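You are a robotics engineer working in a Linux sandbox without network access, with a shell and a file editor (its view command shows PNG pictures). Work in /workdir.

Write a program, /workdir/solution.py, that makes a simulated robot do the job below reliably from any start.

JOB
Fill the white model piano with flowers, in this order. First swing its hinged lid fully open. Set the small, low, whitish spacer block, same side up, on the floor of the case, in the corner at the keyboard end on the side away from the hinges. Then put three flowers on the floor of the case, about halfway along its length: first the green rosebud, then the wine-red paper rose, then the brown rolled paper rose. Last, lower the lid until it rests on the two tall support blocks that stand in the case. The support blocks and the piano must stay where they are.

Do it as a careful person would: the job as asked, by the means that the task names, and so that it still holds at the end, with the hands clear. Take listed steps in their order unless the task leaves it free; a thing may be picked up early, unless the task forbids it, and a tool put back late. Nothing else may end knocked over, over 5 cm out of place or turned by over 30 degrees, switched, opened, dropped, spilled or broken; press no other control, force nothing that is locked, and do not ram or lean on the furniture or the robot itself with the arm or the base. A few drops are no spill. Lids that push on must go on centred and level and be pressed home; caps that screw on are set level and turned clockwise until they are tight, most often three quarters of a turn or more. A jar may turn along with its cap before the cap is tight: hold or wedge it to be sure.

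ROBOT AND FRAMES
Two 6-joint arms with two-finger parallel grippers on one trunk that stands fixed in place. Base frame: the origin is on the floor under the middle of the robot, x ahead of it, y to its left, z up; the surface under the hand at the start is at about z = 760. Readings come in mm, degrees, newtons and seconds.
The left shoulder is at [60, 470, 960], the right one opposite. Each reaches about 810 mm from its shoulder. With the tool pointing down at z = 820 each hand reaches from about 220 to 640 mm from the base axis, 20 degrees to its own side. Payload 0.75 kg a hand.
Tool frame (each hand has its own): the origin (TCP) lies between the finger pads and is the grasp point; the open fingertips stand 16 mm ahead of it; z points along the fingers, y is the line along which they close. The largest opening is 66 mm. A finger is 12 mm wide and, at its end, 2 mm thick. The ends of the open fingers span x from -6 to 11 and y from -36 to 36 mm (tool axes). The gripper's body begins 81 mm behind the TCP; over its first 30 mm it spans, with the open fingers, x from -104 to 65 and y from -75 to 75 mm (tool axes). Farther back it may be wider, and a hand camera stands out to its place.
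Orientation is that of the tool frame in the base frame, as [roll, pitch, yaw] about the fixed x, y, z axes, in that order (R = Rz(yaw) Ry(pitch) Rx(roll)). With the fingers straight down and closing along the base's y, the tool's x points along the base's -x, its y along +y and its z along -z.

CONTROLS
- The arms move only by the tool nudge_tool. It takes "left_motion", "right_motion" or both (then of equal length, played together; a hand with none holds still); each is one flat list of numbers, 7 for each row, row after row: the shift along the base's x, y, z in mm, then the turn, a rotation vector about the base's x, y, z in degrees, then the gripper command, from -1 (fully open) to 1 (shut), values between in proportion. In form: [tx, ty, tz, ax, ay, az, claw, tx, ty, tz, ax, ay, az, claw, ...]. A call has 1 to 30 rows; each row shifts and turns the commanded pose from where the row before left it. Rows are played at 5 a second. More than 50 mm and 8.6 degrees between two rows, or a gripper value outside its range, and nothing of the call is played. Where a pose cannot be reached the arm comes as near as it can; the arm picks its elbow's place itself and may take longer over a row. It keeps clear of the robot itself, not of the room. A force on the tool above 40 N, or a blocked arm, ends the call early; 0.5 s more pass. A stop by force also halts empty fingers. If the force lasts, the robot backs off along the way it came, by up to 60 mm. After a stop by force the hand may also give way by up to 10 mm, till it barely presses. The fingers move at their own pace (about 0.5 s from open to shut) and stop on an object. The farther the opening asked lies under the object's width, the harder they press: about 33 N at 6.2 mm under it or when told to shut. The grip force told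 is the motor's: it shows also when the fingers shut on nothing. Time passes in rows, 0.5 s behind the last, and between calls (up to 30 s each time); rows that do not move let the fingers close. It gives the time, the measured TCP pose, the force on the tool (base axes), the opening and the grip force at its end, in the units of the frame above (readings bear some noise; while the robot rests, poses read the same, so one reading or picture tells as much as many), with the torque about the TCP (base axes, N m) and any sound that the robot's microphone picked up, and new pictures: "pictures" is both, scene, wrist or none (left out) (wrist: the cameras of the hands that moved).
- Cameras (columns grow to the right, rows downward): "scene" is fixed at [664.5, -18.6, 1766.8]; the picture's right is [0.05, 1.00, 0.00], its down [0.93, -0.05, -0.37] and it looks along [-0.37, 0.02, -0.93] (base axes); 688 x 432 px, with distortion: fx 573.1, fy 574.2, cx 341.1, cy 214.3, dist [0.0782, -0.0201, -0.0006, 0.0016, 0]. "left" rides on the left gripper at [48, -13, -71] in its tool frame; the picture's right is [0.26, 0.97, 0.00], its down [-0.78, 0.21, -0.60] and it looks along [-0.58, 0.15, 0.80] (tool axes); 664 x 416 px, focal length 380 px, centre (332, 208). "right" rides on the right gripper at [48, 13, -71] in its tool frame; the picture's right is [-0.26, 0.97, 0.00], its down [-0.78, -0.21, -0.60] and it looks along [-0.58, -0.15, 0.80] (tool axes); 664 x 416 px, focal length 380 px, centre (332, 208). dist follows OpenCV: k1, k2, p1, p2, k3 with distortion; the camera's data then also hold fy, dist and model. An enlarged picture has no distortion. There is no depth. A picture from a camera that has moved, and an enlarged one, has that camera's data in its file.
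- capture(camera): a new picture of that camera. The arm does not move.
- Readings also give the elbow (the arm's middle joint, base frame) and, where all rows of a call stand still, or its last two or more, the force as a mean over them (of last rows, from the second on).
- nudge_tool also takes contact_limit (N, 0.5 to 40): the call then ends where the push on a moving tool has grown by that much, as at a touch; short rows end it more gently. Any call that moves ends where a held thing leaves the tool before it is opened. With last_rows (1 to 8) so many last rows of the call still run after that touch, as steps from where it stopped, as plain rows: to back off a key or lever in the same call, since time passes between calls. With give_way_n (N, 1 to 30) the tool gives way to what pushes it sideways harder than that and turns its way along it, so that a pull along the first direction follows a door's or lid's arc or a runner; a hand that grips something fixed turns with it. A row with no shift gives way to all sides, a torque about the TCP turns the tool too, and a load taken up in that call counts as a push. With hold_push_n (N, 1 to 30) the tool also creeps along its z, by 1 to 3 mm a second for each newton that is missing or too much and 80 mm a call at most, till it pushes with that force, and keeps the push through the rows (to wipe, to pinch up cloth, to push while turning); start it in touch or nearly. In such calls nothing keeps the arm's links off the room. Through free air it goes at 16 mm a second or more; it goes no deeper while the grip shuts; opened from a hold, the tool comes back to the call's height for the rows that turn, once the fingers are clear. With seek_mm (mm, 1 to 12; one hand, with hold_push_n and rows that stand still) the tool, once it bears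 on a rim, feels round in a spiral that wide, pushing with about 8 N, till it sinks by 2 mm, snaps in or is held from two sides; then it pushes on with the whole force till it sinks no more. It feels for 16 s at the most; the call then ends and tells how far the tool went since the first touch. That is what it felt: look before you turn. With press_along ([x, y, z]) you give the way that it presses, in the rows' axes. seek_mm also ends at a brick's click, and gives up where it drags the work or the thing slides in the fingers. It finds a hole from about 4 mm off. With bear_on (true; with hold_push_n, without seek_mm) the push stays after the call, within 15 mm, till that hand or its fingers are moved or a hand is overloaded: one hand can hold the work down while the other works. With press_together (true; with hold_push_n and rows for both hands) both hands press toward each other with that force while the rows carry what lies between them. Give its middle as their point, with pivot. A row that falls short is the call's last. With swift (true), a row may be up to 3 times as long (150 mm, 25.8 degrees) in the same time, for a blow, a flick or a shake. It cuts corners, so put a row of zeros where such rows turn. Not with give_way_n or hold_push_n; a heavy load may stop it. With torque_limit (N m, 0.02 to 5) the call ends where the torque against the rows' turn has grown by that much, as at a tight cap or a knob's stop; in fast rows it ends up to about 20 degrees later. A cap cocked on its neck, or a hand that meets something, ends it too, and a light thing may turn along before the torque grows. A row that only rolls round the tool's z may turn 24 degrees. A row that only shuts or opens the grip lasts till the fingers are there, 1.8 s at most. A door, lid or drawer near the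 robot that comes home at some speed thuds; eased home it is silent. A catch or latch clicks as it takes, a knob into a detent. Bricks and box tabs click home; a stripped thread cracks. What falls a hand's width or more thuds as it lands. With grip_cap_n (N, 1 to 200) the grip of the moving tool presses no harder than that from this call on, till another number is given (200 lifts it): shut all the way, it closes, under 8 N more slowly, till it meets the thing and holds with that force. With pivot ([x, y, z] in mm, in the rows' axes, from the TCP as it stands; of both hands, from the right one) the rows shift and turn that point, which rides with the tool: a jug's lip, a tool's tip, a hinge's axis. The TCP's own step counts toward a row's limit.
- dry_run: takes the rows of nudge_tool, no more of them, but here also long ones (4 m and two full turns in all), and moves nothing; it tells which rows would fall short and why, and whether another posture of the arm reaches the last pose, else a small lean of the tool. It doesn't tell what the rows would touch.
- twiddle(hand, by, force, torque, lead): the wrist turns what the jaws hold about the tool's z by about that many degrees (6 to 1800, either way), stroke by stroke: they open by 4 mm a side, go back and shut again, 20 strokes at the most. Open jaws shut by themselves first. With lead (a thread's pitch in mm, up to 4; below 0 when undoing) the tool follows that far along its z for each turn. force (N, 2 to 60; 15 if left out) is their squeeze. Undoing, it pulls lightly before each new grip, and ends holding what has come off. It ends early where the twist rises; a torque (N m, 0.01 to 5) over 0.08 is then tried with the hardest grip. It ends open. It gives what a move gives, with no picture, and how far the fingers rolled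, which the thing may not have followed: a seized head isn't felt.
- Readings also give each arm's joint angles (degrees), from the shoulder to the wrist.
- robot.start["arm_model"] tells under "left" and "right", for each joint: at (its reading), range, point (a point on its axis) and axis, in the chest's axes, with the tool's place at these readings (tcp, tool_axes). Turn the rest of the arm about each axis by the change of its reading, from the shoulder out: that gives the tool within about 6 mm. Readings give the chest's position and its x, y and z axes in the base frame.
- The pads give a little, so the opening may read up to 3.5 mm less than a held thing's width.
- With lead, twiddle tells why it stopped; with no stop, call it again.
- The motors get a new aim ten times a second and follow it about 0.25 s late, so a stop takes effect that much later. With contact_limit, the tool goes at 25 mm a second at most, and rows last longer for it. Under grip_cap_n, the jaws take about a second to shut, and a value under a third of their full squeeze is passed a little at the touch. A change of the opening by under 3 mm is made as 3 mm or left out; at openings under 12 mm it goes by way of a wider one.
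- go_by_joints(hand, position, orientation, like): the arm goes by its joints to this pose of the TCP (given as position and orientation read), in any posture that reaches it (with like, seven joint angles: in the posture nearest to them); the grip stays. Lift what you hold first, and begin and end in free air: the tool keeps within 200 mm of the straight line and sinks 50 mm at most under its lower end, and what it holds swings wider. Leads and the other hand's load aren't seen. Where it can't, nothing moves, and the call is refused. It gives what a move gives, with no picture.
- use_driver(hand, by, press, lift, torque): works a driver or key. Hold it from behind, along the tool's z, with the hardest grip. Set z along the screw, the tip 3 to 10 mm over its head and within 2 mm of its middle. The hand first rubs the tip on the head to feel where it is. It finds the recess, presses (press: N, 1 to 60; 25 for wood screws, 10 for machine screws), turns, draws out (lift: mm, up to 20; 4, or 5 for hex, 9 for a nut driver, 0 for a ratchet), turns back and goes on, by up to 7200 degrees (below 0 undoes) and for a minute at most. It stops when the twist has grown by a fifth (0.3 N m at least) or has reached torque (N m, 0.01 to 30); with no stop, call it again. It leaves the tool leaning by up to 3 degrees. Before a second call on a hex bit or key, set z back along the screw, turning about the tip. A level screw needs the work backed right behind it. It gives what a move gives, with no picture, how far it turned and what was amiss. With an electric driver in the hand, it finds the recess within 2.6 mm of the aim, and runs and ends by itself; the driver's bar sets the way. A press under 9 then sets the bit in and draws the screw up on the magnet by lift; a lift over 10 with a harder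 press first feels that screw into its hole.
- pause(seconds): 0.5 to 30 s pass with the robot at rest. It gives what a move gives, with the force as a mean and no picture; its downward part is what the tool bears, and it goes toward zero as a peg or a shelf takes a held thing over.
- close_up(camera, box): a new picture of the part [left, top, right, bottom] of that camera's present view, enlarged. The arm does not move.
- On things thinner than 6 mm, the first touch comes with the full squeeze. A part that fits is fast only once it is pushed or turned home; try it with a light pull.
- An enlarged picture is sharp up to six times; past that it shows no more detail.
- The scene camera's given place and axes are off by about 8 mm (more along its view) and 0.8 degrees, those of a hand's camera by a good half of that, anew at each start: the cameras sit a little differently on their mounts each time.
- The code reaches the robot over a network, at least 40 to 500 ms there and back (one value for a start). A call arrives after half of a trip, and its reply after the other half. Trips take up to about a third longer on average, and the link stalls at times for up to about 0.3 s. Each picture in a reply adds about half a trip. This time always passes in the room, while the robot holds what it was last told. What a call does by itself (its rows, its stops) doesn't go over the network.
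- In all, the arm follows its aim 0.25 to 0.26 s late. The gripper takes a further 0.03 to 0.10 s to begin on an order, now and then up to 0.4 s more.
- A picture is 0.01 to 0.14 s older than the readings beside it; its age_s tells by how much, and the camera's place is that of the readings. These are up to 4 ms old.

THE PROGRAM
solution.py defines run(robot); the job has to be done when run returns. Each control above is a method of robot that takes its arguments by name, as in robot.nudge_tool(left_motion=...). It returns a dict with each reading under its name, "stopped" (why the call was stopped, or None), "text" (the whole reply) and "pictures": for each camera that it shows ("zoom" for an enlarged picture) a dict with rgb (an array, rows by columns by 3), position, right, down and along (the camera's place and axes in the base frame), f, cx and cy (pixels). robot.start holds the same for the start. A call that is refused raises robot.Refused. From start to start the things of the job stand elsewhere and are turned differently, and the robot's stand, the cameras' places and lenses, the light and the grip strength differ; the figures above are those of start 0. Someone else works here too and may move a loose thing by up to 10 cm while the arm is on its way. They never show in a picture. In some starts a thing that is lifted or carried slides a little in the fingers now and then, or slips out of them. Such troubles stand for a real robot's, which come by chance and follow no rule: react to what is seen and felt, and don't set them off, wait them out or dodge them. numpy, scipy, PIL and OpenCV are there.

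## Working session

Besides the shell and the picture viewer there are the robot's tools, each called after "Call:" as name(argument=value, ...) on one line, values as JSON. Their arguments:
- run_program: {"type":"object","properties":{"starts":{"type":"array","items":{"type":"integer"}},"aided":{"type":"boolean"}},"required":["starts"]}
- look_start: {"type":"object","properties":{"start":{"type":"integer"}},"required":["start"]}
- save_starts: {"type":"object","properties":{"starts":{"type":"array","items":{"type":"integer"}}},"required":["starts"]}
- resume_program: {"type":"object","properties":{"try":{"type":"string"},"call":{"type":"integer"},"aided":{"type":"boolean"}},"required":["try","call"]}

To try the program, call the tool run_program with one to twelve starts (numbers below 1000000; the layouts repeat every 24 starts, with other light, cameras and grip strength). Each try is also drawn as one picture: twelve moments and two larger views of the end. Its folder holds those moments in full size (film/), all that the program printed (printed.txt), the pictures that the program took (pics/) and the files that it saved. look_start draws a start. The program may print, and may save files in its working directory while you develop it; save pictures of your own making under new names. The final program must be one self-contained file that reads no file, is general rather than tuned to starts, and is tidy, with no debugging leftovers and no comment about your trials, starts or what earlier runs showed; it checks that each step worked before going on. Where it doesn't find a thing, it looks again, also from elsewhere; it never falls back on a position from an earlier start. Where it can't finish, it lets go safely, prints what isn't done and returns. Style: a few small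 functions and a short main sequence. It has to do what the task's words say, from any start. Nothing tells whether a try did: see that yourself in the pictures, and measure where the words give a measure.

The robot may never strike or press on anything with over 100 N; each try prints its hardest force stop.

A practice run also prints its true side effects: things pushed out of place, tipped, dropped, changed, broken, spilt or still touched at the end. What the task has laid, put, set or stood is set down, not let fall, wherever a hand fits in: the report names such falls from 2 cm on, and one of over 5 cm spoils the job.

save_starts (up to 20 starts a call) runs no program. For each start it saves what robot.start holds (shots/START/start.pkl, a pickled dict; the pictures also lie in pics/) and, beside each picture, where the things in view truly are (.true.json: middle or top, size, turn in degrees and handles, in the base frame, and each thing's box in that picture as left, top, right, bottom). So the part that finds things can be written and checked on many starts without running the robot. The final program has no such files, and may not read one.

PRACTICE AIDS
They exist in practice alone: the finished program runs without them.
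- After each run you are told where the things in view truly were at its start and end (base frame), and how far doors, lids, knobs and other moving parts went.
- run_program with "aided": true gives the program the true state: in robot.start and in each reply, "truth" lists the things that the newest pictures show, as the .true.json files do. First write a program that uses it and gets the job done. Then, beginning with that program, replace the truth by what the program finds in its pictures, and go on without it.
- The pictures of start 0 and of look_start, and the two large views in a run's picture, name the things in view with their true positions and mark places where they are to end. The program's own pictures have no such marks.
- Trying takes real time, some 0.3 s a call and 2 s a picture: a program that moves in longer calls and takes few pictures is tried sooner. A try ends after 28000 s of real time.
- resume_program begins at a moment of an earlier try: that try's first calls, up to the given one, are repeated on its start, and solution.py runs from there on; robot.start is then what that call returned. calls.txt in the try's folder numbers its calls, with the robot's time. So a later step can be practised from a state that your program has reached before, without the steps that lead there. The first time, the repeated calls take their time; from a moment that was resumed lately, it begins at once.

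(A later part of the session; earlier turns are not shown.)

```bash
cd /workdir; ls; wc -l src/*.py dev/*.py; cat src/10_base.py
```

```text
dev
pics
runs
shots
solution.py
src
start0
view
   376 src/10_base.py
    65 src/20_room.py
   113 src/25_sight.py
   215 src/30_arm.py
   145 src/40_plan.py
   337 src/60_job.py
     6 dev/build.py
    19 dev/c1.py
    39 dev/c2.py
    29 dev/d1.py
     8 dev/d2.py
    20 dev/d3.py
    16 dev/dv.py
    32 dev/kin.py
    18 dev/lay.py
    93 dev/lib.py
    37 dev/logger.py
    48 dev/mock.py
    13 dev/mont.py
    23 dev/p1.py
    12 dev/p2.py
    28 dev/p3.py
    13 dev/p4.py
  1251 dev/sol.py
    40 dev/t1.py
    16 dev/t2.py
    32 dev/t3.py
    17 dev/t4.py
    14 dev/t5.py
    11 dev/t6.py
    16 dev/t7.py
     7 dev/t8.py
     9 dev/t9.py
    31 dev/trace.py
    35 dev/truev.py
    13 dev/truth.py
     7 dev/v1.py
    30 dev/x1.py
    23 dev/x2.py
    12 dev/x3.py
  3269 total
"""Fill the model piano with flowers.

All places are in the piano's frame, in mm: the origin lies on the table under
the piano's middle, x points away from the hinges, y from the keyboard to the
tail and z up. The scene camera finds that frame from the lid's outline and maps
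the table's grain. Each hand finds its true pose from that grain and learns from
it how its readings err. A hand's pose is that of the point between its fingertips.
"""
from collections import namedtuple
from functools import partial
from itertools import islice

import cv2
import numpy as np
from scipy.optimize import least_squares
from scipy.spatial.transform import Rotation

# The piano's shape. The lid's outline is given as (distance from the hinge, y).
HINGE = np.array([-78.3, 0.0, 97.0])
FLOOR, RIM = 75.0, 97.0
LID_SHUT, LID_OPEN, LID_WIDTH = 12.0, 96.0, 152.6
LID = np.array([
    (0, -88.3), (152.6, -88.3), (152.6, -48), (151.5, -42), (148, -35.5), (142, -30),
    (133, -24), (124, -17), (118, -10), (115, -4), (114, 3), (114, 60), (113, 72),
    (110, 84), (105, 95), (98, 104), (90, 111), (80, 115), (68, 117.5), (53, 118.3),
    (40, 117), (28, 113.5), (17, 107), (8, 98), (2.5, 88), (0.3, 78)])
HINGE_TABS = [(-15, -55), (-15, -43), (-15, 37), (-15, 49)]
CASE, WALL = LID + HINGE[:2], 3.3
KEYBOARD = np.array([(-77, -117), (75, -117), (75, -88), (-77, -88)])
SUPPORTS, SUPPORT = [(2.3, -58.7), (2.3, 62.2)], (28.0, 23.5, 36.0)

# The robot's build.
TABLE_IN_BASE = 760.0
UPPER_ARM, FOREARM, KINK = 305.85, 300.0, np.radians(11.23)
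TIP_FROM_TCP = np.array([3.3, 0.0, 16.0])
TIP_FROM_WRIST = TIP_FROM_TCP + [0, 0, 199.7]
WIDEST = 66.0
# The hand's body: from and to along its x, half width, from and to behind the fingertips.
HAND_BOXES = [(-33, 33, 75, 87, 115), (-107, 0, 25, 95, 140), (0, 62, 35, 80, 120), (-35, 35, 35, 87, 260)]
JOINT_LOW = np.radians([-110, -40, 36, -110, 14, -168])
JOINT_HIGH = np.radians([110, 66, 150, 110, 120, 168])
JOINT_SLACK = np.radians([0.12, 1.05, 0.45, 0.14, 0.22, 0.18])

# Handling: the distance from which a hand looks before it closes in, the room that is
# ample round it, and the opening and least tilt with which it swings the lid.
HOVER, AMPLE, LID_JAWS, LID_TILT = 45.0, 9.0, 52.0, 38

# The maps of the table: a fine one of its grain and a coarse one of its top.
CELL, MAP_CORNER, MAP_SIZE = 0.6, np.array([-450.0, -240.0]), (1280, 960)
TOP_CELL, TOP_CORNER, TOP_SIZE = 3.0, np.array([-480.0, -345.0]), (300, 240)
UP = np.array([0.0, 0.0, 1.0])


class Trouble(Exception):
    """A step did not work."""


# ---------------------------------------------------------------- geometry

def turn(vector):
    return cv2.Rodrigues(np.asarray(vector, float))[0]


def turn_vector(matrix):
    return Rotation.from_matrix(matrix).as_rotvec()


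def about_y(angle):
    return turn([0, angle, 0])


def about_z(angle):
    return turn([0, 0, angle])


def hand_axes(yaw, lean=0.0, bank=0.0):
    """Fingers down, the camera on the side of yaw; lean tips the fingers away
    from the camera's side and bank tips them along their closing line (degrees)."""
    upright = Rotation.from_euler("ZYX", [yaw, lean, bank], degrees=True)
    return upright.as_matrix() @ np.diag([1.0, -1.0, -1.0])


def lid_axes(angle):
    """Columns: outward along the lid, along the hinge, out of the lid's top."""
    return about_y(-np.radians(angle))


def along_outline(polygon, step):
    """Points along an anticlockwise polygon, and their outward normals."""
    points, normals = [], []
    for a, b in zip(polygon, np.roll(polygon, -1, 0)):
        length = np.linalg.norm(b - a)
        count = max(1, round(length / step))
        points += [a + (b - a) * (i + 0.5) / count for i in range(count)]
        normals += [np.array([b[1] - a[1], a[0] - b[0]]) / length] * count
    return np.array(points), np.array(normals)


def at_height(points, z):
    points = np.asarray(points, float)[..., :2]
    return np.concatenate([points, np.full_like(points[..., :1], z)], -1)


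def lid_edge(angle, step):
    points, normals = along_outline(LID, step)
    axes = lid_axes(angle)
    return HINGE + at_height(points, 3) @ axes.T, at_height(normals, 0) @ axes.T


# ---------------------------------------------------------------- pictures

class View:
    """A picture with its camera's place and axes (rows: right, down, along)."""

    def __init__(self, picture, place=None, axes=None):
        self.lens = np.array([[picture["f"], 0, picture["cx"] - 0.5],
                              [0, picture.get("fy", picture["f"]), picture["cy"] - 0.5],
                              [0, 0, 1]])
        self.rgb = np.ascontiguousarray(picture["rgb"], np.uint8)
        if picture.get("dist") is not None:
            self.rgb = cv2.undistort(self.rgb, self.lens, np.array(picture["dist"], float))
        self.size = np.array(self.rgb.shape[1::-1])
        told = np.array([picture["right"], picture["down"], picture["along"]])
        self.place = np.array(picture["position"] if place is None else place, float)
        self.axes = Rotation.from_matrix(told).as_matrix() if axes is None else axes

    def project(self, points):
        q = (np.asarray(points, float) - self.place) @ (self.lens @ self.axes).T
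        return q[..., :2] / np.maximum(q[..., 2:], 1e-3)

    def shows(self, points):
        pixels = self.project(points)
        return ((pixels > 1) & (pixels < self.size - 2)).all(-1)

    def locate(self, pixels, z):
        """Where the rays through these pixels reach the height z."""
        rays = at_height(pixels, 1) @ np.linalg.inv(self.lens).T @ self.axes
        return self.place + rays * (z - self.place[2]) / rays[..., 2:]

    def colours(self, points):
        """The picture's colours at a two-dimensional array of points."""
        pixels = np.clip(self.project(points), -9, 9999).astype(np.float32)
        return cv2.remap(self.rgb, pixels, None, cv2.INTER_CUBIC, borderMode=cv2.BORDER_REPLICATE)

    def from_above(self, corner, size, z, cell=CELL):
        """The picture laid onto the level z (columns x, rows y), and where it is valid."""
        grid = at_height(corner + cell * np.indices(size).T, z)
        return self.colours(grid), self.shows(grid)


def blur(image, sigma):
    return cv2.GaussianBlur(image, (0, 0), sigma)


def lightness(rgb):
    return np.log(cv2.cvtColor(rgb, cv2.COLOR_RGB2GRAY).astype(np.float32) + 8)


def grain(rgb):
    """The fine pattern of a surface, freed of light and shade."""
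    light = lightness(rgb)
    fine = blur(light, 1.2) - blur(light, 4)
    return fine / np.sqrt(blur(fine * fine, 5) + 1e-5)


def edge_offsets(view, points, normals, reach):
    """How far along each normal the picture falls most steeply from light to dark."""
    steps = np.arange(-reach - 1, reach + 1.01, 0.25)
    light = lightness(view.colours(points[:, None] + normals[:, None] * steps[:, None]))
    fall = -np.gradient(cv2.GaussianBlur(light, (13, 1), 2), axis=1)[:, 4:-4]
    return steps[4:-4][fall.argmax(1)]


# ---------------------------------------------------------------- piano and table

def search_piano(view):
    """The piano's rough place and turn in the base frame, from the lid's outline."""
    corner, size, cell = np.array([100.0, -600.0]), (400, 480), 2.5
    level = TABLE_IN_BASE + RIM + 16
    rgb, valid = view.from_above(corner, size, level, cell)
    slope = np.dstack(np.gradient(blur(lightness(rgb), 1.5))[::-1])
    slope *= valid[..., None] / (np.linalg.norm(slope, axis=2, keepdims=True) + 0.03)
    points, normals = lid_edge(LID_SHUT, 4)
    slant = view.axes[2, :2] / view.axes[2, 2]
    best = (-np.inf,)
    for yaw in np.radians(np.arange(0, 360, 3)):
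        p, n = points @ about_z(yaw).T, normals @ about_z(yaw).T
        spots = p[:, :2] - (p[:, 2:] + TABLE_IN_BASE - level) * slant
        columns, rows = (np.round(spots / cell).astype(int) + 64).T
        pattern = np.zeros((129, 129, 2), np.float32)
        pattern[rows, columns] = -n[:, :2]
        _, score, _, spot = cv2.minMaxLoc(cv2.matchTemplate(slope, pattern, cv2.TM_CCORR))
        if score > best[0]:
            best = score, at_height(corner + cell * (np.array(spot) + 64), TABLE_IN_BASE), yaw
    return best[1], about_z(best[2])


def align_to_lid(view):
    """Shift and turn the view's camera till the shut lid's outline fits its picture.
    Returns the share of the outline that fits."""
    points, normals = lid_edge(LID_SHUT, 2)
    for reach in (10, 5, 2.5, 1.5):
        shown = view.shows(points + reach * normals)
        p, n = points[shown], normals[shown]
        if len(p) < 100:
            return 0.0
        rays = p + n * edge_offsets(view, p, n, reach)[:, None] - view.place

        def misfit(x):
            place = about_z(x[3]) @ view.place + x[:3]
            hits = place + rays @ about_z(x[3]).T * (p[:, 2:] - place[2]) / rays[:, 2:]
            return ((hits - p) * n).sum(1)

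        fit = least_squares(misfit, np.zeros(4), loss="cauchy", f_scale=reach / 4,
                            x_scale=[1, 1, 10, 0.01])
        view.place = about_z(fit.x[3]) @ view.place + fit.x[:3]
        view.axes = view.axes @ about_z(fit.x[3]).T
    return float((np.abs(fit.fun) < 0.6).mean())


def camera_from(points, pixels, view):
    """The camera place and axes, near the view's, that show the points at these pixels."""
    _, spin, shift = cv2.solvePnP(points, pixels, view.lens, None,
                                  turn_vector(view.axes).reshape(3, 1),
                                  (-view.axes @ view.place).reshape(3, 1), True)
    return (-turn(spin).T @ shift).ravel(), turn(spin)


def summit(before, top, after):
    return 0.5 * (before - after) / min(before - 2 * top + after, -1e-6)


class TableMap:
    """The table's grain as the scene camera sees it."""

    def __init__(self, views):
        self.grain = np.zeros(MAP_SIZE[::-1], np.float32)
        for view in views:
            rgb, valid = view.from_above(MAP_CORNER, MAP_SIZE, 0)
            self.grain[valid] = grain(rgb)[valid]

    def matches(self, view, reach, step, least, half=16):
        """Points of the table and the view's pixels that show them."""
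        rgb, valid = view.from_above(MAP_CORNER, MAP_SIZE, 0)
        seen, rim, pairs = grain(rgb), half + reach, []
        valid = cv2.erode((valid & (self.grain != 0)).astype(np.uint8), np.ones((2 * half,) * 2))
        below = (view.place[:2] - MAP_CORNER) / CELL
        for y in range(rim, MAP_SIZE[1] - rim, step):
            for x in range(rim, MAP_SIZE[0] - rim, step):
                if not valid[y, x] or CELL * np.hypot(*(below - (x, y))) > 2 * view.place[2]:
                    continue
                fit = cv2.matchTemplate(self.grain[y - rim:y + rim, x - rim:x + rim],
                                        seen[y - half:y + half, x - half:x + half],
                                        cv2.TM_CCOEFF_NORMED)
                _, top, _, (i, j) = cv2.minMaxLoc(fit)
                if top > least and 0 < min(i, j) and max(i, j) < 2 * reach:
                    pairs.append([(x + i - reach + summit(*fit[j, i - 1:i + 2]),
                                   y + j - reach + summit(*fit[j - 1:j + 2, i])), (x, y)])
        pairs = at_height(MAP_CORNER + CELL * np.reshape(pairs, (-1, 2, 2)), 0)
        return pairs[:, 0], view.project(pairs[:, 1])

    def register(self, view, twists=(0,)):
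        """Give the view its true camera pose. Returns the matches, or None if it can't."""
        place, axes = view.place, view.axes
        step = int(np.clip(place[2] / 8, 12, 30))
        for twist in twists:
            view.place, view.axes = place, axes @ about_z(np.radians(twist))
            for reach, least, slack in ((70, 0.4, 1.5), (8, 0.55, 0.6), (3, 0.65, 0.4)):
                points, pixels = self.matches(view, reach, step, least)
                if len(points) < 12:
                    break
                _, agree = cv2.findHomography(view.locate(pixels, 0)[:, :2], points[:, :2],
                                              cv2.RANSAC, slack)
                if agree is None or agree.sum() < (10 if reach > 3 else 20):
                    break
                points, pixels = points[agree.ravel() > 0], pixels[agree.ravel() > 0]
                view.place, view.axes = camera_from(points, pixels, view)
                if np.linalg.norm(view.place - place) > 80:
                    break
            else:
                return points, pixels
        view.place, view.axes = place, axes
        return None


class TableTop:
    """Where the table's top is and where it is bare, by its colour in the scene camera's view."""

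    def __init__(self, view):
        grid = at_height(TOP_CORNER + TOP_CELL * np.indices(TOP_SIZE).T, 0)
        tint, shown = tints(view.colours(grid), 0.8), in_sight(view, grid, LID_SHUT)
        tint -= np.median(tint[shown & (np.linalg.norm(grid, axis=2) < 160)], axis=0)
        other = (np.abs(tint[..., :2].sum(2)) > 0.17) | (np.abs(tint[..., 2]) > 0.8)
        bare = cv2.medianBlur((~(shown & other)).astype(np.uint8), 3)
        self.rooms = TOP_CELL * cv2.distanceTransform(bare, cv2.DIST_L2, 5)
        self.mask = cv2.morphologyEx(bare, cv2.MORPH_CLOSE,
                                     cv2.getStructuringElement(cv2.MORPH_ELLIPSE, (25, 25))) > 0

    @staticmethod
    def cells(points):
        cells = np.clip(np.round((points[..., :2] - TOP_CORNER) / TOP_CELL), 0, np.subtract(TOP_SIZE, 1))
        return cells[..., 1].astype(int), cells[..., 0].astype(int)

    def holds(self, points):
        return self.mask[self.cells(points)]

    def bare_round(self, points):
        return self.rooms[self.cells(points)]


class Scene:
    """The fixed camera, placed in the piano's frame."""

    def __init__(self, robot):
        self.robot = robot
        for _ in range(3):
            self.whole = View(robot.capture(camera="scene")["pictures"]["scene"])
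            told_place, told_axes = self.whole.place, self.whole.axes
            origin, axes = search_piano(self.whole)
            self.whole.place, self.whole.axes = (told_place - origin) @ axes, told_axes @ axes
            self.lid_view = self.look_at((-10, 10, RIM + 16))
            if self.align() > 0.55:
                break
        else:
            raise Trouble("the piano was not found")
        self.base_axes = self.whole.axes.T @ told_axes
        self.base_place = self.whole.place - self.base_axes @ told_place
        self.base_place[2] = -TABLE_IN_BASE
        self.tiles = list(self.survey())
        self.table, self.top = TableMap(self.tiles), TableTop(self.whole)

    def align(self):
        share = align_to_lid(self.lid_view)
        self.whole.place, self.whole.axes = self.lid_view.place, self.lid_view.axes
        return share

    def look_at(self, point, cell=CELL):
        """A close-up round the point, with pixels of about this size."""
        whole = self.whole
        depth = (point - whole.place) @ whole.axes[2]
        size = np.round(whole.size / np.clip(depth / whole.lens[0, 0] / cell, 1, 6))
        corner = np.clip(np.round(whole.project(point) - size / 2), 0, whole.size - size)
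        reply = self.robot.close_up(camera="scene", box=[int(v) for v in (*corner, *(corner + size))])
        return View(reply["pictures"]["zoom"], whole.place, whole.axes)

    def survey(self):
        """Close-ups of the table all round the piano."""
        for x in (170, 0, -170, -320):
            for y in (-70, 110):
                yield self.look_at((x, y, 0))

    def level(self, hand_views):
        """Take out the camera's tilt: only a level map agrees with the hands' pictures."""
        place = self.whole.place
        found = [(view, self.table.register(view, (0, -4, 4, -8, 8))) for view in hand_views]

        def misfit(tilt):
            errors = [0.1 * tilt]
            for view, (points, pixels) in (pair for pair in found if pair[1]):
                rays = (points - place) @ turn(np.radians([*tilt, 0])).T
                points = place - rays * place[2] / rays[:, 2:]
                view.place, view.axes = camera_from(points, pixels, view)
                errors.append((view.project(points) - pixels).ravel())
            return np.concatenate(errors)

        level = misfit(np.zeros(2))
        slopes = np.column_stack([misfit(step) - level for step in np.eye(2)])
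        tilt = np.linalg.lstsq(slopes, -level, rcond=None)[0]
        righting = turn(np.radians([*tilt, 0]))
        self.lid_view.place, self.lid_view.axes = righting @ place, self.whole.axes @ righting.T
        self.align()
        for tile in self.tiles:
            tile.place, tile.axes = self.whole.place, self.whole.axes
        self.table, self.top = TableMap(self.tiles), TableTop(self.whole)
```

```bash
cd /workdir; cat src/20_room.py src/25_sight.py src/30_arm.py
```

```text
# ---------------------------------------------------------------- things and room

# size: length, width and height. hue: redness and yellowness against the ground.
# squeeze: the grip's force. parting: how much the fingers open to let go. goal: where it goes.
Kind = namedtuple("Kind", "name size hue squeeze parting goal")
SPACER = Kind("spacer block", (28, 23.5, 16), None, 12, 7, (41, -55))
BUD = Kind("green rosebud", (26, 26, 26), (0.0, 0.28), 5, 12, (-39, -22))
RED = Kind("wine-red paper rose", (39, 29, 28), (0.25, 0.06), 5, 15, (-31, 22))
ROLLED = Kind("rolled paper rose", (24, 24, 15), (0.08, 0.23), 5, 9, (-8, -8))
KINDS = (SPACER, BUD, RED, ROLLED)

# Where a thing's middle may end: in the case's corner, or halfway along it.
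CORNER, HALFWAY = ((31, -74), (58, -45)), ((-66, -35), (2, 41))

# foot: the point under its middle. yaw: the direction of its length, in degrees.
Thing = namedtuple("Thing", "kind foot yaw")


def in_place(thing):
    low, high = CORNER if thing.kind is SPACER else HALFWAY
    return thing.foot[2] == FLOOR and (low < thing.foot[:2]).all() and (thing.foot[:2] < high).all()


def prism(polygon, low, high, step=4.0):
    """Points on the sides of an upright prism."""
    ring = along_outline(np.array(polygon, float), step)[0]
    return np.vstack([at_height(ring, z) for z in np.arange(high, low, -12.0)])


def rectangle(middle, length, width, yaw=0.0):
    corners = np.array([(-1, -1), (1, -1), (1, 1), (-1, 1)]) * (length, width) / 2
    return middle[:2] + corners @ about_z(np.radians(yaw))[:2, :2].T


def inside(polygon, points):
    """Whether points lie within a polygon, seen from above."""
    x, y, crossings = points[..., 0], points[..., 1], 0
    for (x0, y0), (x1, y1) in zip(polygon, np.roll(polygon, -1, 0)):
        if y0 != y1:
            crossings = crossings + (((y0 > y) != (y1 > y)) & (x < x0 + (y - y0) * (x1 - x0) / (y1 - y0)))
    return crossings % 2 == 1


def piano_points(lid_angle):
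    """Points on the case, keyboard, support blocks and lid."""
    grid = np.mgrid[0:LID_WIDTH:8, -88:120:8].reshape(2, -1).T
    sheet = np.vstack([grid[inside(LID, grid)], along_outline(LID, 4)[0], HINGE_TABS])
    outer, normals = along_outline(CASE, 3)
    return np.vstack([
        prism(CASE, 30, RIM, 6), at_height(outer - WALL * normals, RIM),
        at_height(outer - WALL * normals, FLOOR + 10), prism(KEYBOARD, 30, FLOOR + 10, 6),
        *[prism(rectangle(np.array(middle), *SUPPORT[:2]), FLOOR, FLOOR + SUPPORT[2]) for middle in SUPPORTS],
        *[HINGE + at_height(sheet, face) @ lid_axes(lid_angle).T for face in (0, 6)]])


def thing_points(thing):
    length, width, height = thing.kind.size
    if thing.kind is SPACER:
        return prism(rectangle(thing.foot, length, width, thing.yaw), thing.foot[2], thing.foot[2] + height)
    angles = np.radians(np.arange(0, 360, 15))
    ring = np.c_[length * np.cos(angles), width * np.sin(angles)] / 2
    shell = np.vstack([at_height(ring * size, height * level) for size, level in ((1, 0.3), (1, 0.7), (0.6, 1))])
    return thing.foot + shell @ about_z(np.radians(thing.yaw)).T


# ---------------------------------------------------------------- seeing things

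def in_sight(view, points, lid_angle):
    """Whether the view shows these points, over the table or in the case, past the piano."""
    rays, shown = view.place - points, view.shows(points)

    def at_level(z):
        return points + rays * (z - points[..., 2:]) / rays[..., 2:]

    if points[..., 2].mean() >= FLOOR:
        shown &= inside(CASE, points) & inside(CASE, at_level(RIM))
        for middle in SUPPORTS:
            shown &= ~inside(rectangle(middle, *SUPPORT[:2]), at_level(FLOOR + SUPPORT[2]))
    else:
        for outline, z in ((CASE, RIM), (CASE, FLOOR), (CASE, 50), (KEYBOARD, FLOOR), (KEYBOARD, 50)):
            if view.place[2] > z + 5:
                shown &= ~inside(outline * 1.03, at_level(z))
    eye, spots = (view.place - HINGE) @ lid_axes(lid_angle), (points - HINGE) @ lid_axes(lid_angle)
    share = spots[..., 2:] / (spots[..., 2:] - eye[2])
    return shown & ~(inside(LID, spots + share * (eye - spots)) & (spots[..., 2] * eye[2] < 0))


def tints(rgb, sigma=1.5):
    """Redness, yellowness and lightness."""
    red, green, blue = cv2.split(np.log(blur(rgb.astype(np.float32), sigma) + 8))
    return np.dstack([red - green, green - blue, green])


def square_grid(half):
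    return np.mgrid[-half:half + 1, -half:half + 1].T


def flower_scores(tint, shown, hue):
    """How much each pixel has of the hue, and how like a round patch of it its surroundings are."""
    radii = np.linalg.norm(square_grid(22), axis=2)
    disc, ring = radii <= 12, (radii > 16) & (radii < 22)
    share = shown * np.clip(tint[..., :2] @ hue / (hue @ hue) * 3 - 0.6, 0, 1)
    mean = cv2.filter2D(tint * shown[..., None], -1, disc / disc.sum())
    off_hue = np.arctan2(mean[..., 1], mean[..., 0]) - np.arctan2(hue[1], hue[0])
    roundness = cv2.filter2D(share, -1, disc / disc.sum() - 1.5 * ring / ring.sum())
    return share, roundness * np.exp(-(off_hue / 0.27) ** 4)


def find_flower(view, kind, foot, reach, visible):
    """What is most like the flower within reach of foot: (likeness, Thing)."""
    middle = foot + UP * kind.size[2] / 2
    for span in (reach, 8):
        offsets = square_grid(span + 22)
        facing = Rotation.align_vectors([view.place - middle], [UP])[0].as_matrix()
        grid = middle + offsets @ facing[:, :2].T
        level = view.locate(view.project(grid), middle[2])
        shown = visible(level)
        if shown.sum() < 600:
            return 0.0, None
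        tint = tints(view.colours(grid))
        tint -= np.median(tint[shown & (tint[..., 2] > np.percentile(tint[shown, 2], 70) - 0.7)], axis=0)
        share, score = flower_scores(tint, shown, np.array(kind.hue))
        score *= np.abs(offsets).max(2) <= span
        body = (np.linalg.norm(offsets - offsets.reshape(-1, 2)[score.argmax()], axis=2) < 20) & (share > 0.5)
        if score.max() < 0.15 or body.sum() < 100:
            return 0.0, None
        moments = cv2.moments(cv2.convexHull(level[body][:, :2].astype(np.float32)))
        middle = np.array([moments["m10"] / moments["m00"], moments["m01"] / moments["m00"], middle[2]])
    yaw = np.degrees(np.arctan2(2 * moments["mu11"], moments["mu20"] - moments["mu02"])) / 2
    return score.max(), Thing(kind, at_height(middle, foot[2]), yaw)


def rectangle_scores(light, a, b):
    """How sharp the edges of a rectangle with these half sides are round each pixel, and how smooth it is within."""
    down, across = np.abs(np.gradient(blur(light, 0.8)))
    ends, sides = cv2.blur(across, (1, 2 * b - 5)), cv2.blur(down, (2 * a - 5, 1))
    edges = np.roll(ends, a, 1) * np.roll(ends, -a, 1) * np.roll(sides, b, 0) * np.roll(sides, -b, 0)
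    return np.abs(edges) ** 0.25 / (10 * cv2.blur(across + down, (2 * a - 7, 2 * b - 7)) + 0.1)


def find_block(view, kind, foot, reach, visible):
    """What is most like the block's top within reach of foot: (likeness, Thing)."""
    (length, width, height), yaw = kind.size, 0
    for cell, span, twists in ((1.0, reach, np.r_[0:180:6]), (0.5, 3, np.r_[-6:7:1.5, 84:97:1.5])):
        shown, options = visible(foot + at_height(square_grid(span), height)), []
        if not shown.any():
            return 0.0, None
        offsets = at_height(cell * square_grid(round((1.42 * span + 18) / cell)), height)
        for angle in yaw + twists:
            grid = foot + offsets @ about_z(np.radians(angle)).T
            score = rectangle_scores(lightness(view.colours(grid)), round(length / 2 / cell), round(width / 2 / cell))
            cells = np.clip(np.round(grid - foot).astype(int) + span + 1, 0, 2 * span + 2)
            score *= np.pad(shown, 1)[cells[..., 1], cells[..., 0]]
            options.append((score.max(), grid.reshape(-1, 3)[score.argmax()], angle))
        likeness, top, yaw = max(options, key=lambda option: option[0])
        foot = at_height(top, foot[2])
    return likeness, Thing(kind, foot, yaw)


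def lid_angle_in(view, expected):
    """The angle at which the lid's outline lies best on the edges in the view."""
    slopes = np.dstack(np.gradient(blur(lightness(view.rgb), 1.2))[::-1])
    outline, normals = along_outline(LID, 2)
    free, quarter = outline[:, 0] > 40, np.array([[0, 1], [-1, 0]])
    outline, onward = outline[free], (outline + normals @ quarter)[free]

    def fit(angle, face):
        points, nexts = (HINGE + at_height(p, face) @ lid_axes(angle).T for p in (outline, onward))
        shown = view.shows(points)
        pixels = view.project(points[shown])
        across = (view.project(nexts[shown]) - pixels) @ quarter
        columns, rows = np.round(pixels).astype(int).T
        return np.sqrt(np.abs((slopes[rows, columns] * across).sum(1)) / np.linalg.norm(across, axis=1)).sum()

    return max(np.arange(LID_SHUT - 1, LID_OPEN + 1.6, 0.25),
               key=lambda angle: (fit(angle, 0) + fit(angle, 3)) * (1.2 if abs(angle - expected) < 2 else 1))


# ---------------------------------------------------------------- arms

def forward(q):
    """The hand's pose, seen from the shoulder, at these joint angles."""
    forearm = about_z(q[0]) @ about_y(q[1] + q[2])
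    wrist = UPPER_ARM * about_z(q[0]) @ about_y(q[1] + KINK)[:, 2] + FOREARM * forearm[:, 2]
    axes = forearm @ about_z(q[3]) @ about_y(q[4]) @ about_z(q[5])
    return wrist + axes @ TIP_FROM_WRIST, axes


def inverse(place, axes):
    """The joint angles for a pose seen from the shoulder; a straight arm if it is too far."""
    wrist = place - axes @ TIP_FROM_WRIST
    bend = np.arccos(np.clip((wrist @ wrist - UPPER_ARM ** 2 - FOREARM ** 2)
                             / (2 * UPPER_ARM * FOREARM), -1, 1))
    waist = np.arctan2(wrist[1], wrist[0])
    upper = (np.arctan2(np.hypot(*wrist[:2]), wrist[2])
             - np.arctan2(FOREARM * np.sin(bend), UPPER_ARM + FOREARM * np.cos(bend)))
    rest = (about_z(waist) @ about_y(upper + bend)).T @ axes
    return np.array([waist, upper - KINK, bend + KINK, np.arctan2(rest[1, 2], rest[0, 2]),
                     np.arccos(np.clip(rest[2, 2], -1, 1)), np.arctan2(rest[2, 1], -rest[2, 0])])


def sag(q):
    """How far the arm's weight pulls its joints past their command."""
    forearm = FOREARM * np.sin(q[1] + q[2])
    reach = UPPER_ARM * np.sin(q[1] + KINK) + forearm
    return np.radians([0, 2.7 * reach, 1.5 * forearm, 0, 0, 0]) / 1000


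def swing(start, end):
    """A path on which all joints turn evenly."""
    poses = [forward(q) for q in np.linspace(start, end, 9)]
    rows = max(max(np.linalg.norm(b[0] - a[0]) / 35, np.linalg.norm(turn_vector(b[1] @ a[1].T)) / 0.125)
               for a, b in zip(poses, poses[1:]))
    return list(np.linspace(start, end, int(8 * rows) + 2)[1:])


def fingertip_pixels(views):
    """The inner corners of the open fingertips: the fingers alone are dark in every view."""
    grey = np.max([cv2.cvtColor(view.rgb, cv2.COLOR_RGB2GRAY) for view in views], axis=0)
    grey = cv2.resize(blur(grey, 0.7), None, fx=4, fy=4, interpolation=cv2.INTER_CUBIC)
    dark = (grey < 0.55 * np.median(grey[:len(grey) // 3])).astype(np.uint8)
    outlines = cv2.findContours(dark, cv2.RETR_EXTERNAL, cv2.CHAIN_APPROX_NONE)[0]
    fingers = sorted((o[:, 0] for o in sorted(outlines, key=cv2.contourArea)[-2:]),
                     key=lambda o: o[:, 0].mean())
    corners = [o[np.argmax(o @ (inward, -1))] for o, inward in zip(fingers, (0.8, -0.8))]
    return (np.array(corners) + 0.5) / 4 - 0.5


class Arm:
    """One arm, with a model of how its true pose differs from its readings."""

    # Spread of: joint offsets, the shoulder's shift and turn, the camera's shift and turn.
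    DOUBT = np.r_[[0.05] * 6, [12] * 3, [0.008] * 3, [1.0] * 3, [0.008] * 3]

    def __init__(self, robot, side):
        self.robot, self.side = robot, side
        self.shoulder_in_base = np.add(robot.start["chest position"],
                                       robot.start["arm_model"][side]["point"][1])
        self.shoulder, self.axes, self.scene = self.shoulder_in_base, np.eye(3), None
        self.errors, self.sightings = np.zeros(len(self.DOUBT)), []
        self.read(robot.start)
        self.first_joints = self.aim = self.joints
        self.opening, self.load, self.calibrated = WIDEST, None, False
        camera, (place, axes) = View(robot.start["pictures"][side]), self.pose()
        self.mount, self.mount_axes = (camera.place - place) @ axes, camera.axes @ axes
        self.rest = inverse(np.array([300, -0.06 * self.shoulder[1], 140]), hand_axes(180))

    def read(self, reply):
        axes = Rotation.from_euler("xyz", reply[self.side + "_orientation"], degrees=True).as_matrix()
        tip = reply[self.side + "_position"] + axes @ TIP_FROM_TCP
        self.joints = inverse(tip - self.shoulder_in_base, axes)
        self.width = reply[self.side + "_width"]

    def enter(self, scene):
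        """From now on, work in the piano's frame."""
        self.shoulder = scene.base_place + scene.base_axes @ self.shoulder_in_base
        self.axes, self.scene = scene.base_axes, scene

    def pose(self, joints=None, errors=None):
        e = self.errors if errors is None else errors
        place, axes = forward((self.joints if joints is None else joints) + e[:6])
        base = self.axes @ turn(e[9:12])
        return self.shoulder + e[6:9] + base @ place, base @ axes

    def solve(self, place, axes, spare=0.0):
        """The joint readings that give this pose, or None if it is out of reach."""
        e = self.errors
        base = self.axes @ turn(e[9:12])
        joints = inverse((place - self.shoulder - e[6:9]) @ base, base.T @ axes) - e[:6]
        return joints if ((JOINT_LOW + spare < joints) & (joints < JOINT_HIGH - spare)).all() else None

    def reaches(self, *poses):
        return all(self.solve(*pose, spare=0.07) is not None for pose in poses)

    def clearance(self, points, joints, opening):
        """The least distance from the hand and forearm to the points or the table."""
        place, axes = self.pose(joints)
        x, y, back = ((points - place) @ axes).T
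        y, back = np.abs(y), -back
        gaps = [np.max([opening / 2 - y, (y - opening / 2 - 2 - np.minimum(0.45 * back, 25)) * 0.91, -back,
                        (x - 5 - 0.3 * back) * 0.95, (-x - 5 - 0.38 * back) * 0.93, back - 90], 0).min()]
        for x0, x1, half, near, far in HAND_BOXES:
            gaps.append(np.max([x0 - x, x - x1, y - half, near - back, back - far], 0).min())
            gaps.append(place[2] + min(x0 * axes[2, 0], x1 * axes[2, 0])
                        - half * abs(axes[2, 1]) - near * axes[2, 2])
        forearm = self.axes @ about_z(joints[0]) @ about_y(joints[1] + joints[2])[:, 2]
        offsets = points - place + axes @ TIP_FROM_WRIST
        offsets -= np.clip(offsets @ forearm, -FOREARM, 0)[:, None] * forearm
        return min(*gaps, np.linalg.norm(offsets, axis=1).min() - 45)

    def camera(self, joints, errors):
        place, axes = self.pose(joints, errors)
        return (place + axes @ (self.mount + errors[12:15]),
                self.mount_axes @ (axes @ turn(errors[15:18])).T)

    def first_view(self):
        return View(self.robot.start["pictures"][self.side],
                    *self.camera(self.first_joints, self.errors))

    def learn(self, view, joints):
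        """Find the view's true pose on the table's map and refit the arm's errors."""
        if not self.scene.table.register(view, (0,) if self.sightings else (0, -4, 4, -8, 8)):
            return False
        self.sightings.append((joints, view.place, view.axes))
        self.refit()
        return True

    def refit(self):
        def misfit(errors):
            parts = [errors / self.DOUBT]
            for age, (q, true_place, true_axes) in enumerate(self.sightings[:-25:-1]):
                place, axes = self.camera(q, errors)
                skew = axes.T @ true_axes
                twist = (skew - skew.T)[(2, 0, 1), (1, 2, 0)] / 2
                parts.append(np.r_[place - true_place, 300 * twist] * (2.5 if age == 0 else 1.2))
            return np.concatenate(parts)

        self.errors = least_squares(misfit, self.errors, x_scale=self.DOUBT, loss="soft_l1",
                                    f_scale=3, max_nfev=15).x

    def look(self):
        """A picture from the hand's camera, with its true pose."""
        reply = self.robot.nudge_tool(**{self.side + "_motion": [0] * 6 + [self.claw()]},
                                      pictures="wrist")
        self.read(reply)
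        view = View(reply["pictures"][self.side], *self.camera(self.joints, self.errors))
        self.learn(view, self.joints)
        return view

    def find_mount(self, views):
        """Measure where the camera sits from where it shows the open fingertips."""
        rays = at_height(fingertip_pixels(views), 1) @ np.linalg.inv(views[0].lens).T @ self.mount_axes
        across = [np.eye(3) - np.outer(ray, ray) / (ray @ ray) for ray in rays]
        corners = [(5, -self.width / 2, 0), (5, self.width / 2, 0)]
        mount, misfit = np.linalg.lstsq(np.vstack(across), np.concatenate(
            [a @ corner for a, corner in zip(across, corners)]), rcond=None)[:2]
        if misfit.sum() > 2 or np.linalg.norm(mount - self.mount) > 25:
            return False
        self.mount = mount
        self.refit()
        return True

    def claw(self):
        return float(1 - 2 * np.clip(self.opening, 0, WIDEST) / WIDEST)

    def send(self, rows, **options):
        for first in range(0, len(rows), 30):
            motion = [float(v) for row in rows[first:first + 30] for v in (*row, self.claw())]
            reply = self.robot.nudge_tool(**{self.side + "_motion": motion}, **options)
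            self.read(reply)
            if reply["stopped"]:
                self.aim = self.joints
                raise Trouble(f"the {self.side} arm was stopped: {reply['stopped']}")

    def grip(self, opening, force=200):
        self.opening = opening
        self.send(np.zeros((2 if opening else 5, 6)), grip_cap_n=force)

    def follow(self, path):
        """Go through these joint readings. The command runs ahead of each moving joint
        by its friction, and comes back at the end so that the arm does not creep on."""
        path = np.array([self.joints, *path])
        ways = np.clip(np.diff(path, axis=0) / 0.002, -1, 1)
        aims = list(path[1:] + JOINT_SLACK * ways)
        poses = [forward(q - sag(q)) for q in [self.aim, *aims, *aims[-1:] * 3, path[-1]]]
        rows = []
        for (p0, axes0), (p1, axes1) in zip(poses, poses[1:]):
            row = np.r_[p1 - p0 - (axes1 - axes0) @ TIP_FROM_TCP,
                        np.degrees(turn_vector(axes1 @ axes0.T))]
            parts = int(max(np.linalg.norm(row[:3]) / 49, np.linalg.norm(row[3:]) / 8.5)) + 1
            rows += [row / parts] * parts
        self.send(rows)
        slid = (np.abs(ways[-1]) == 1) & ((self.joints - path[0]) * ways[-1] > 0.001)
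        self.aim = np.where(slid, self.joints, path[-1])

    def slide(self, *poses, step=10.0):
        """Go in straight lines through these poses."""
        path = []
        for (p0, axes0), (p1, axes1) in zip((self.pose(), *poses), poses):
            spin = turn_vector(axes1 @ axes0.T)
            for t in np.linspace(0, 1, int(np.linalg.norm(p1 - p0) / step) + 2)[1:]:
                path.append(self.solve(p0 + t * (p1 - p0), turn(t * spin) @ axes0))
        if any(joints is None for joints in path):
            raise Trouble(f"the {self.side} arm cannot reach its goal")
        self.follow(path)

    def settle(self, pose, within):
        """Correct the hand's pose till it is at this one."""
        for _ in range(3):
            if np.linalg.norm(self.pose()[0] - pose[0]) > within:
                self.slide(pose)
```

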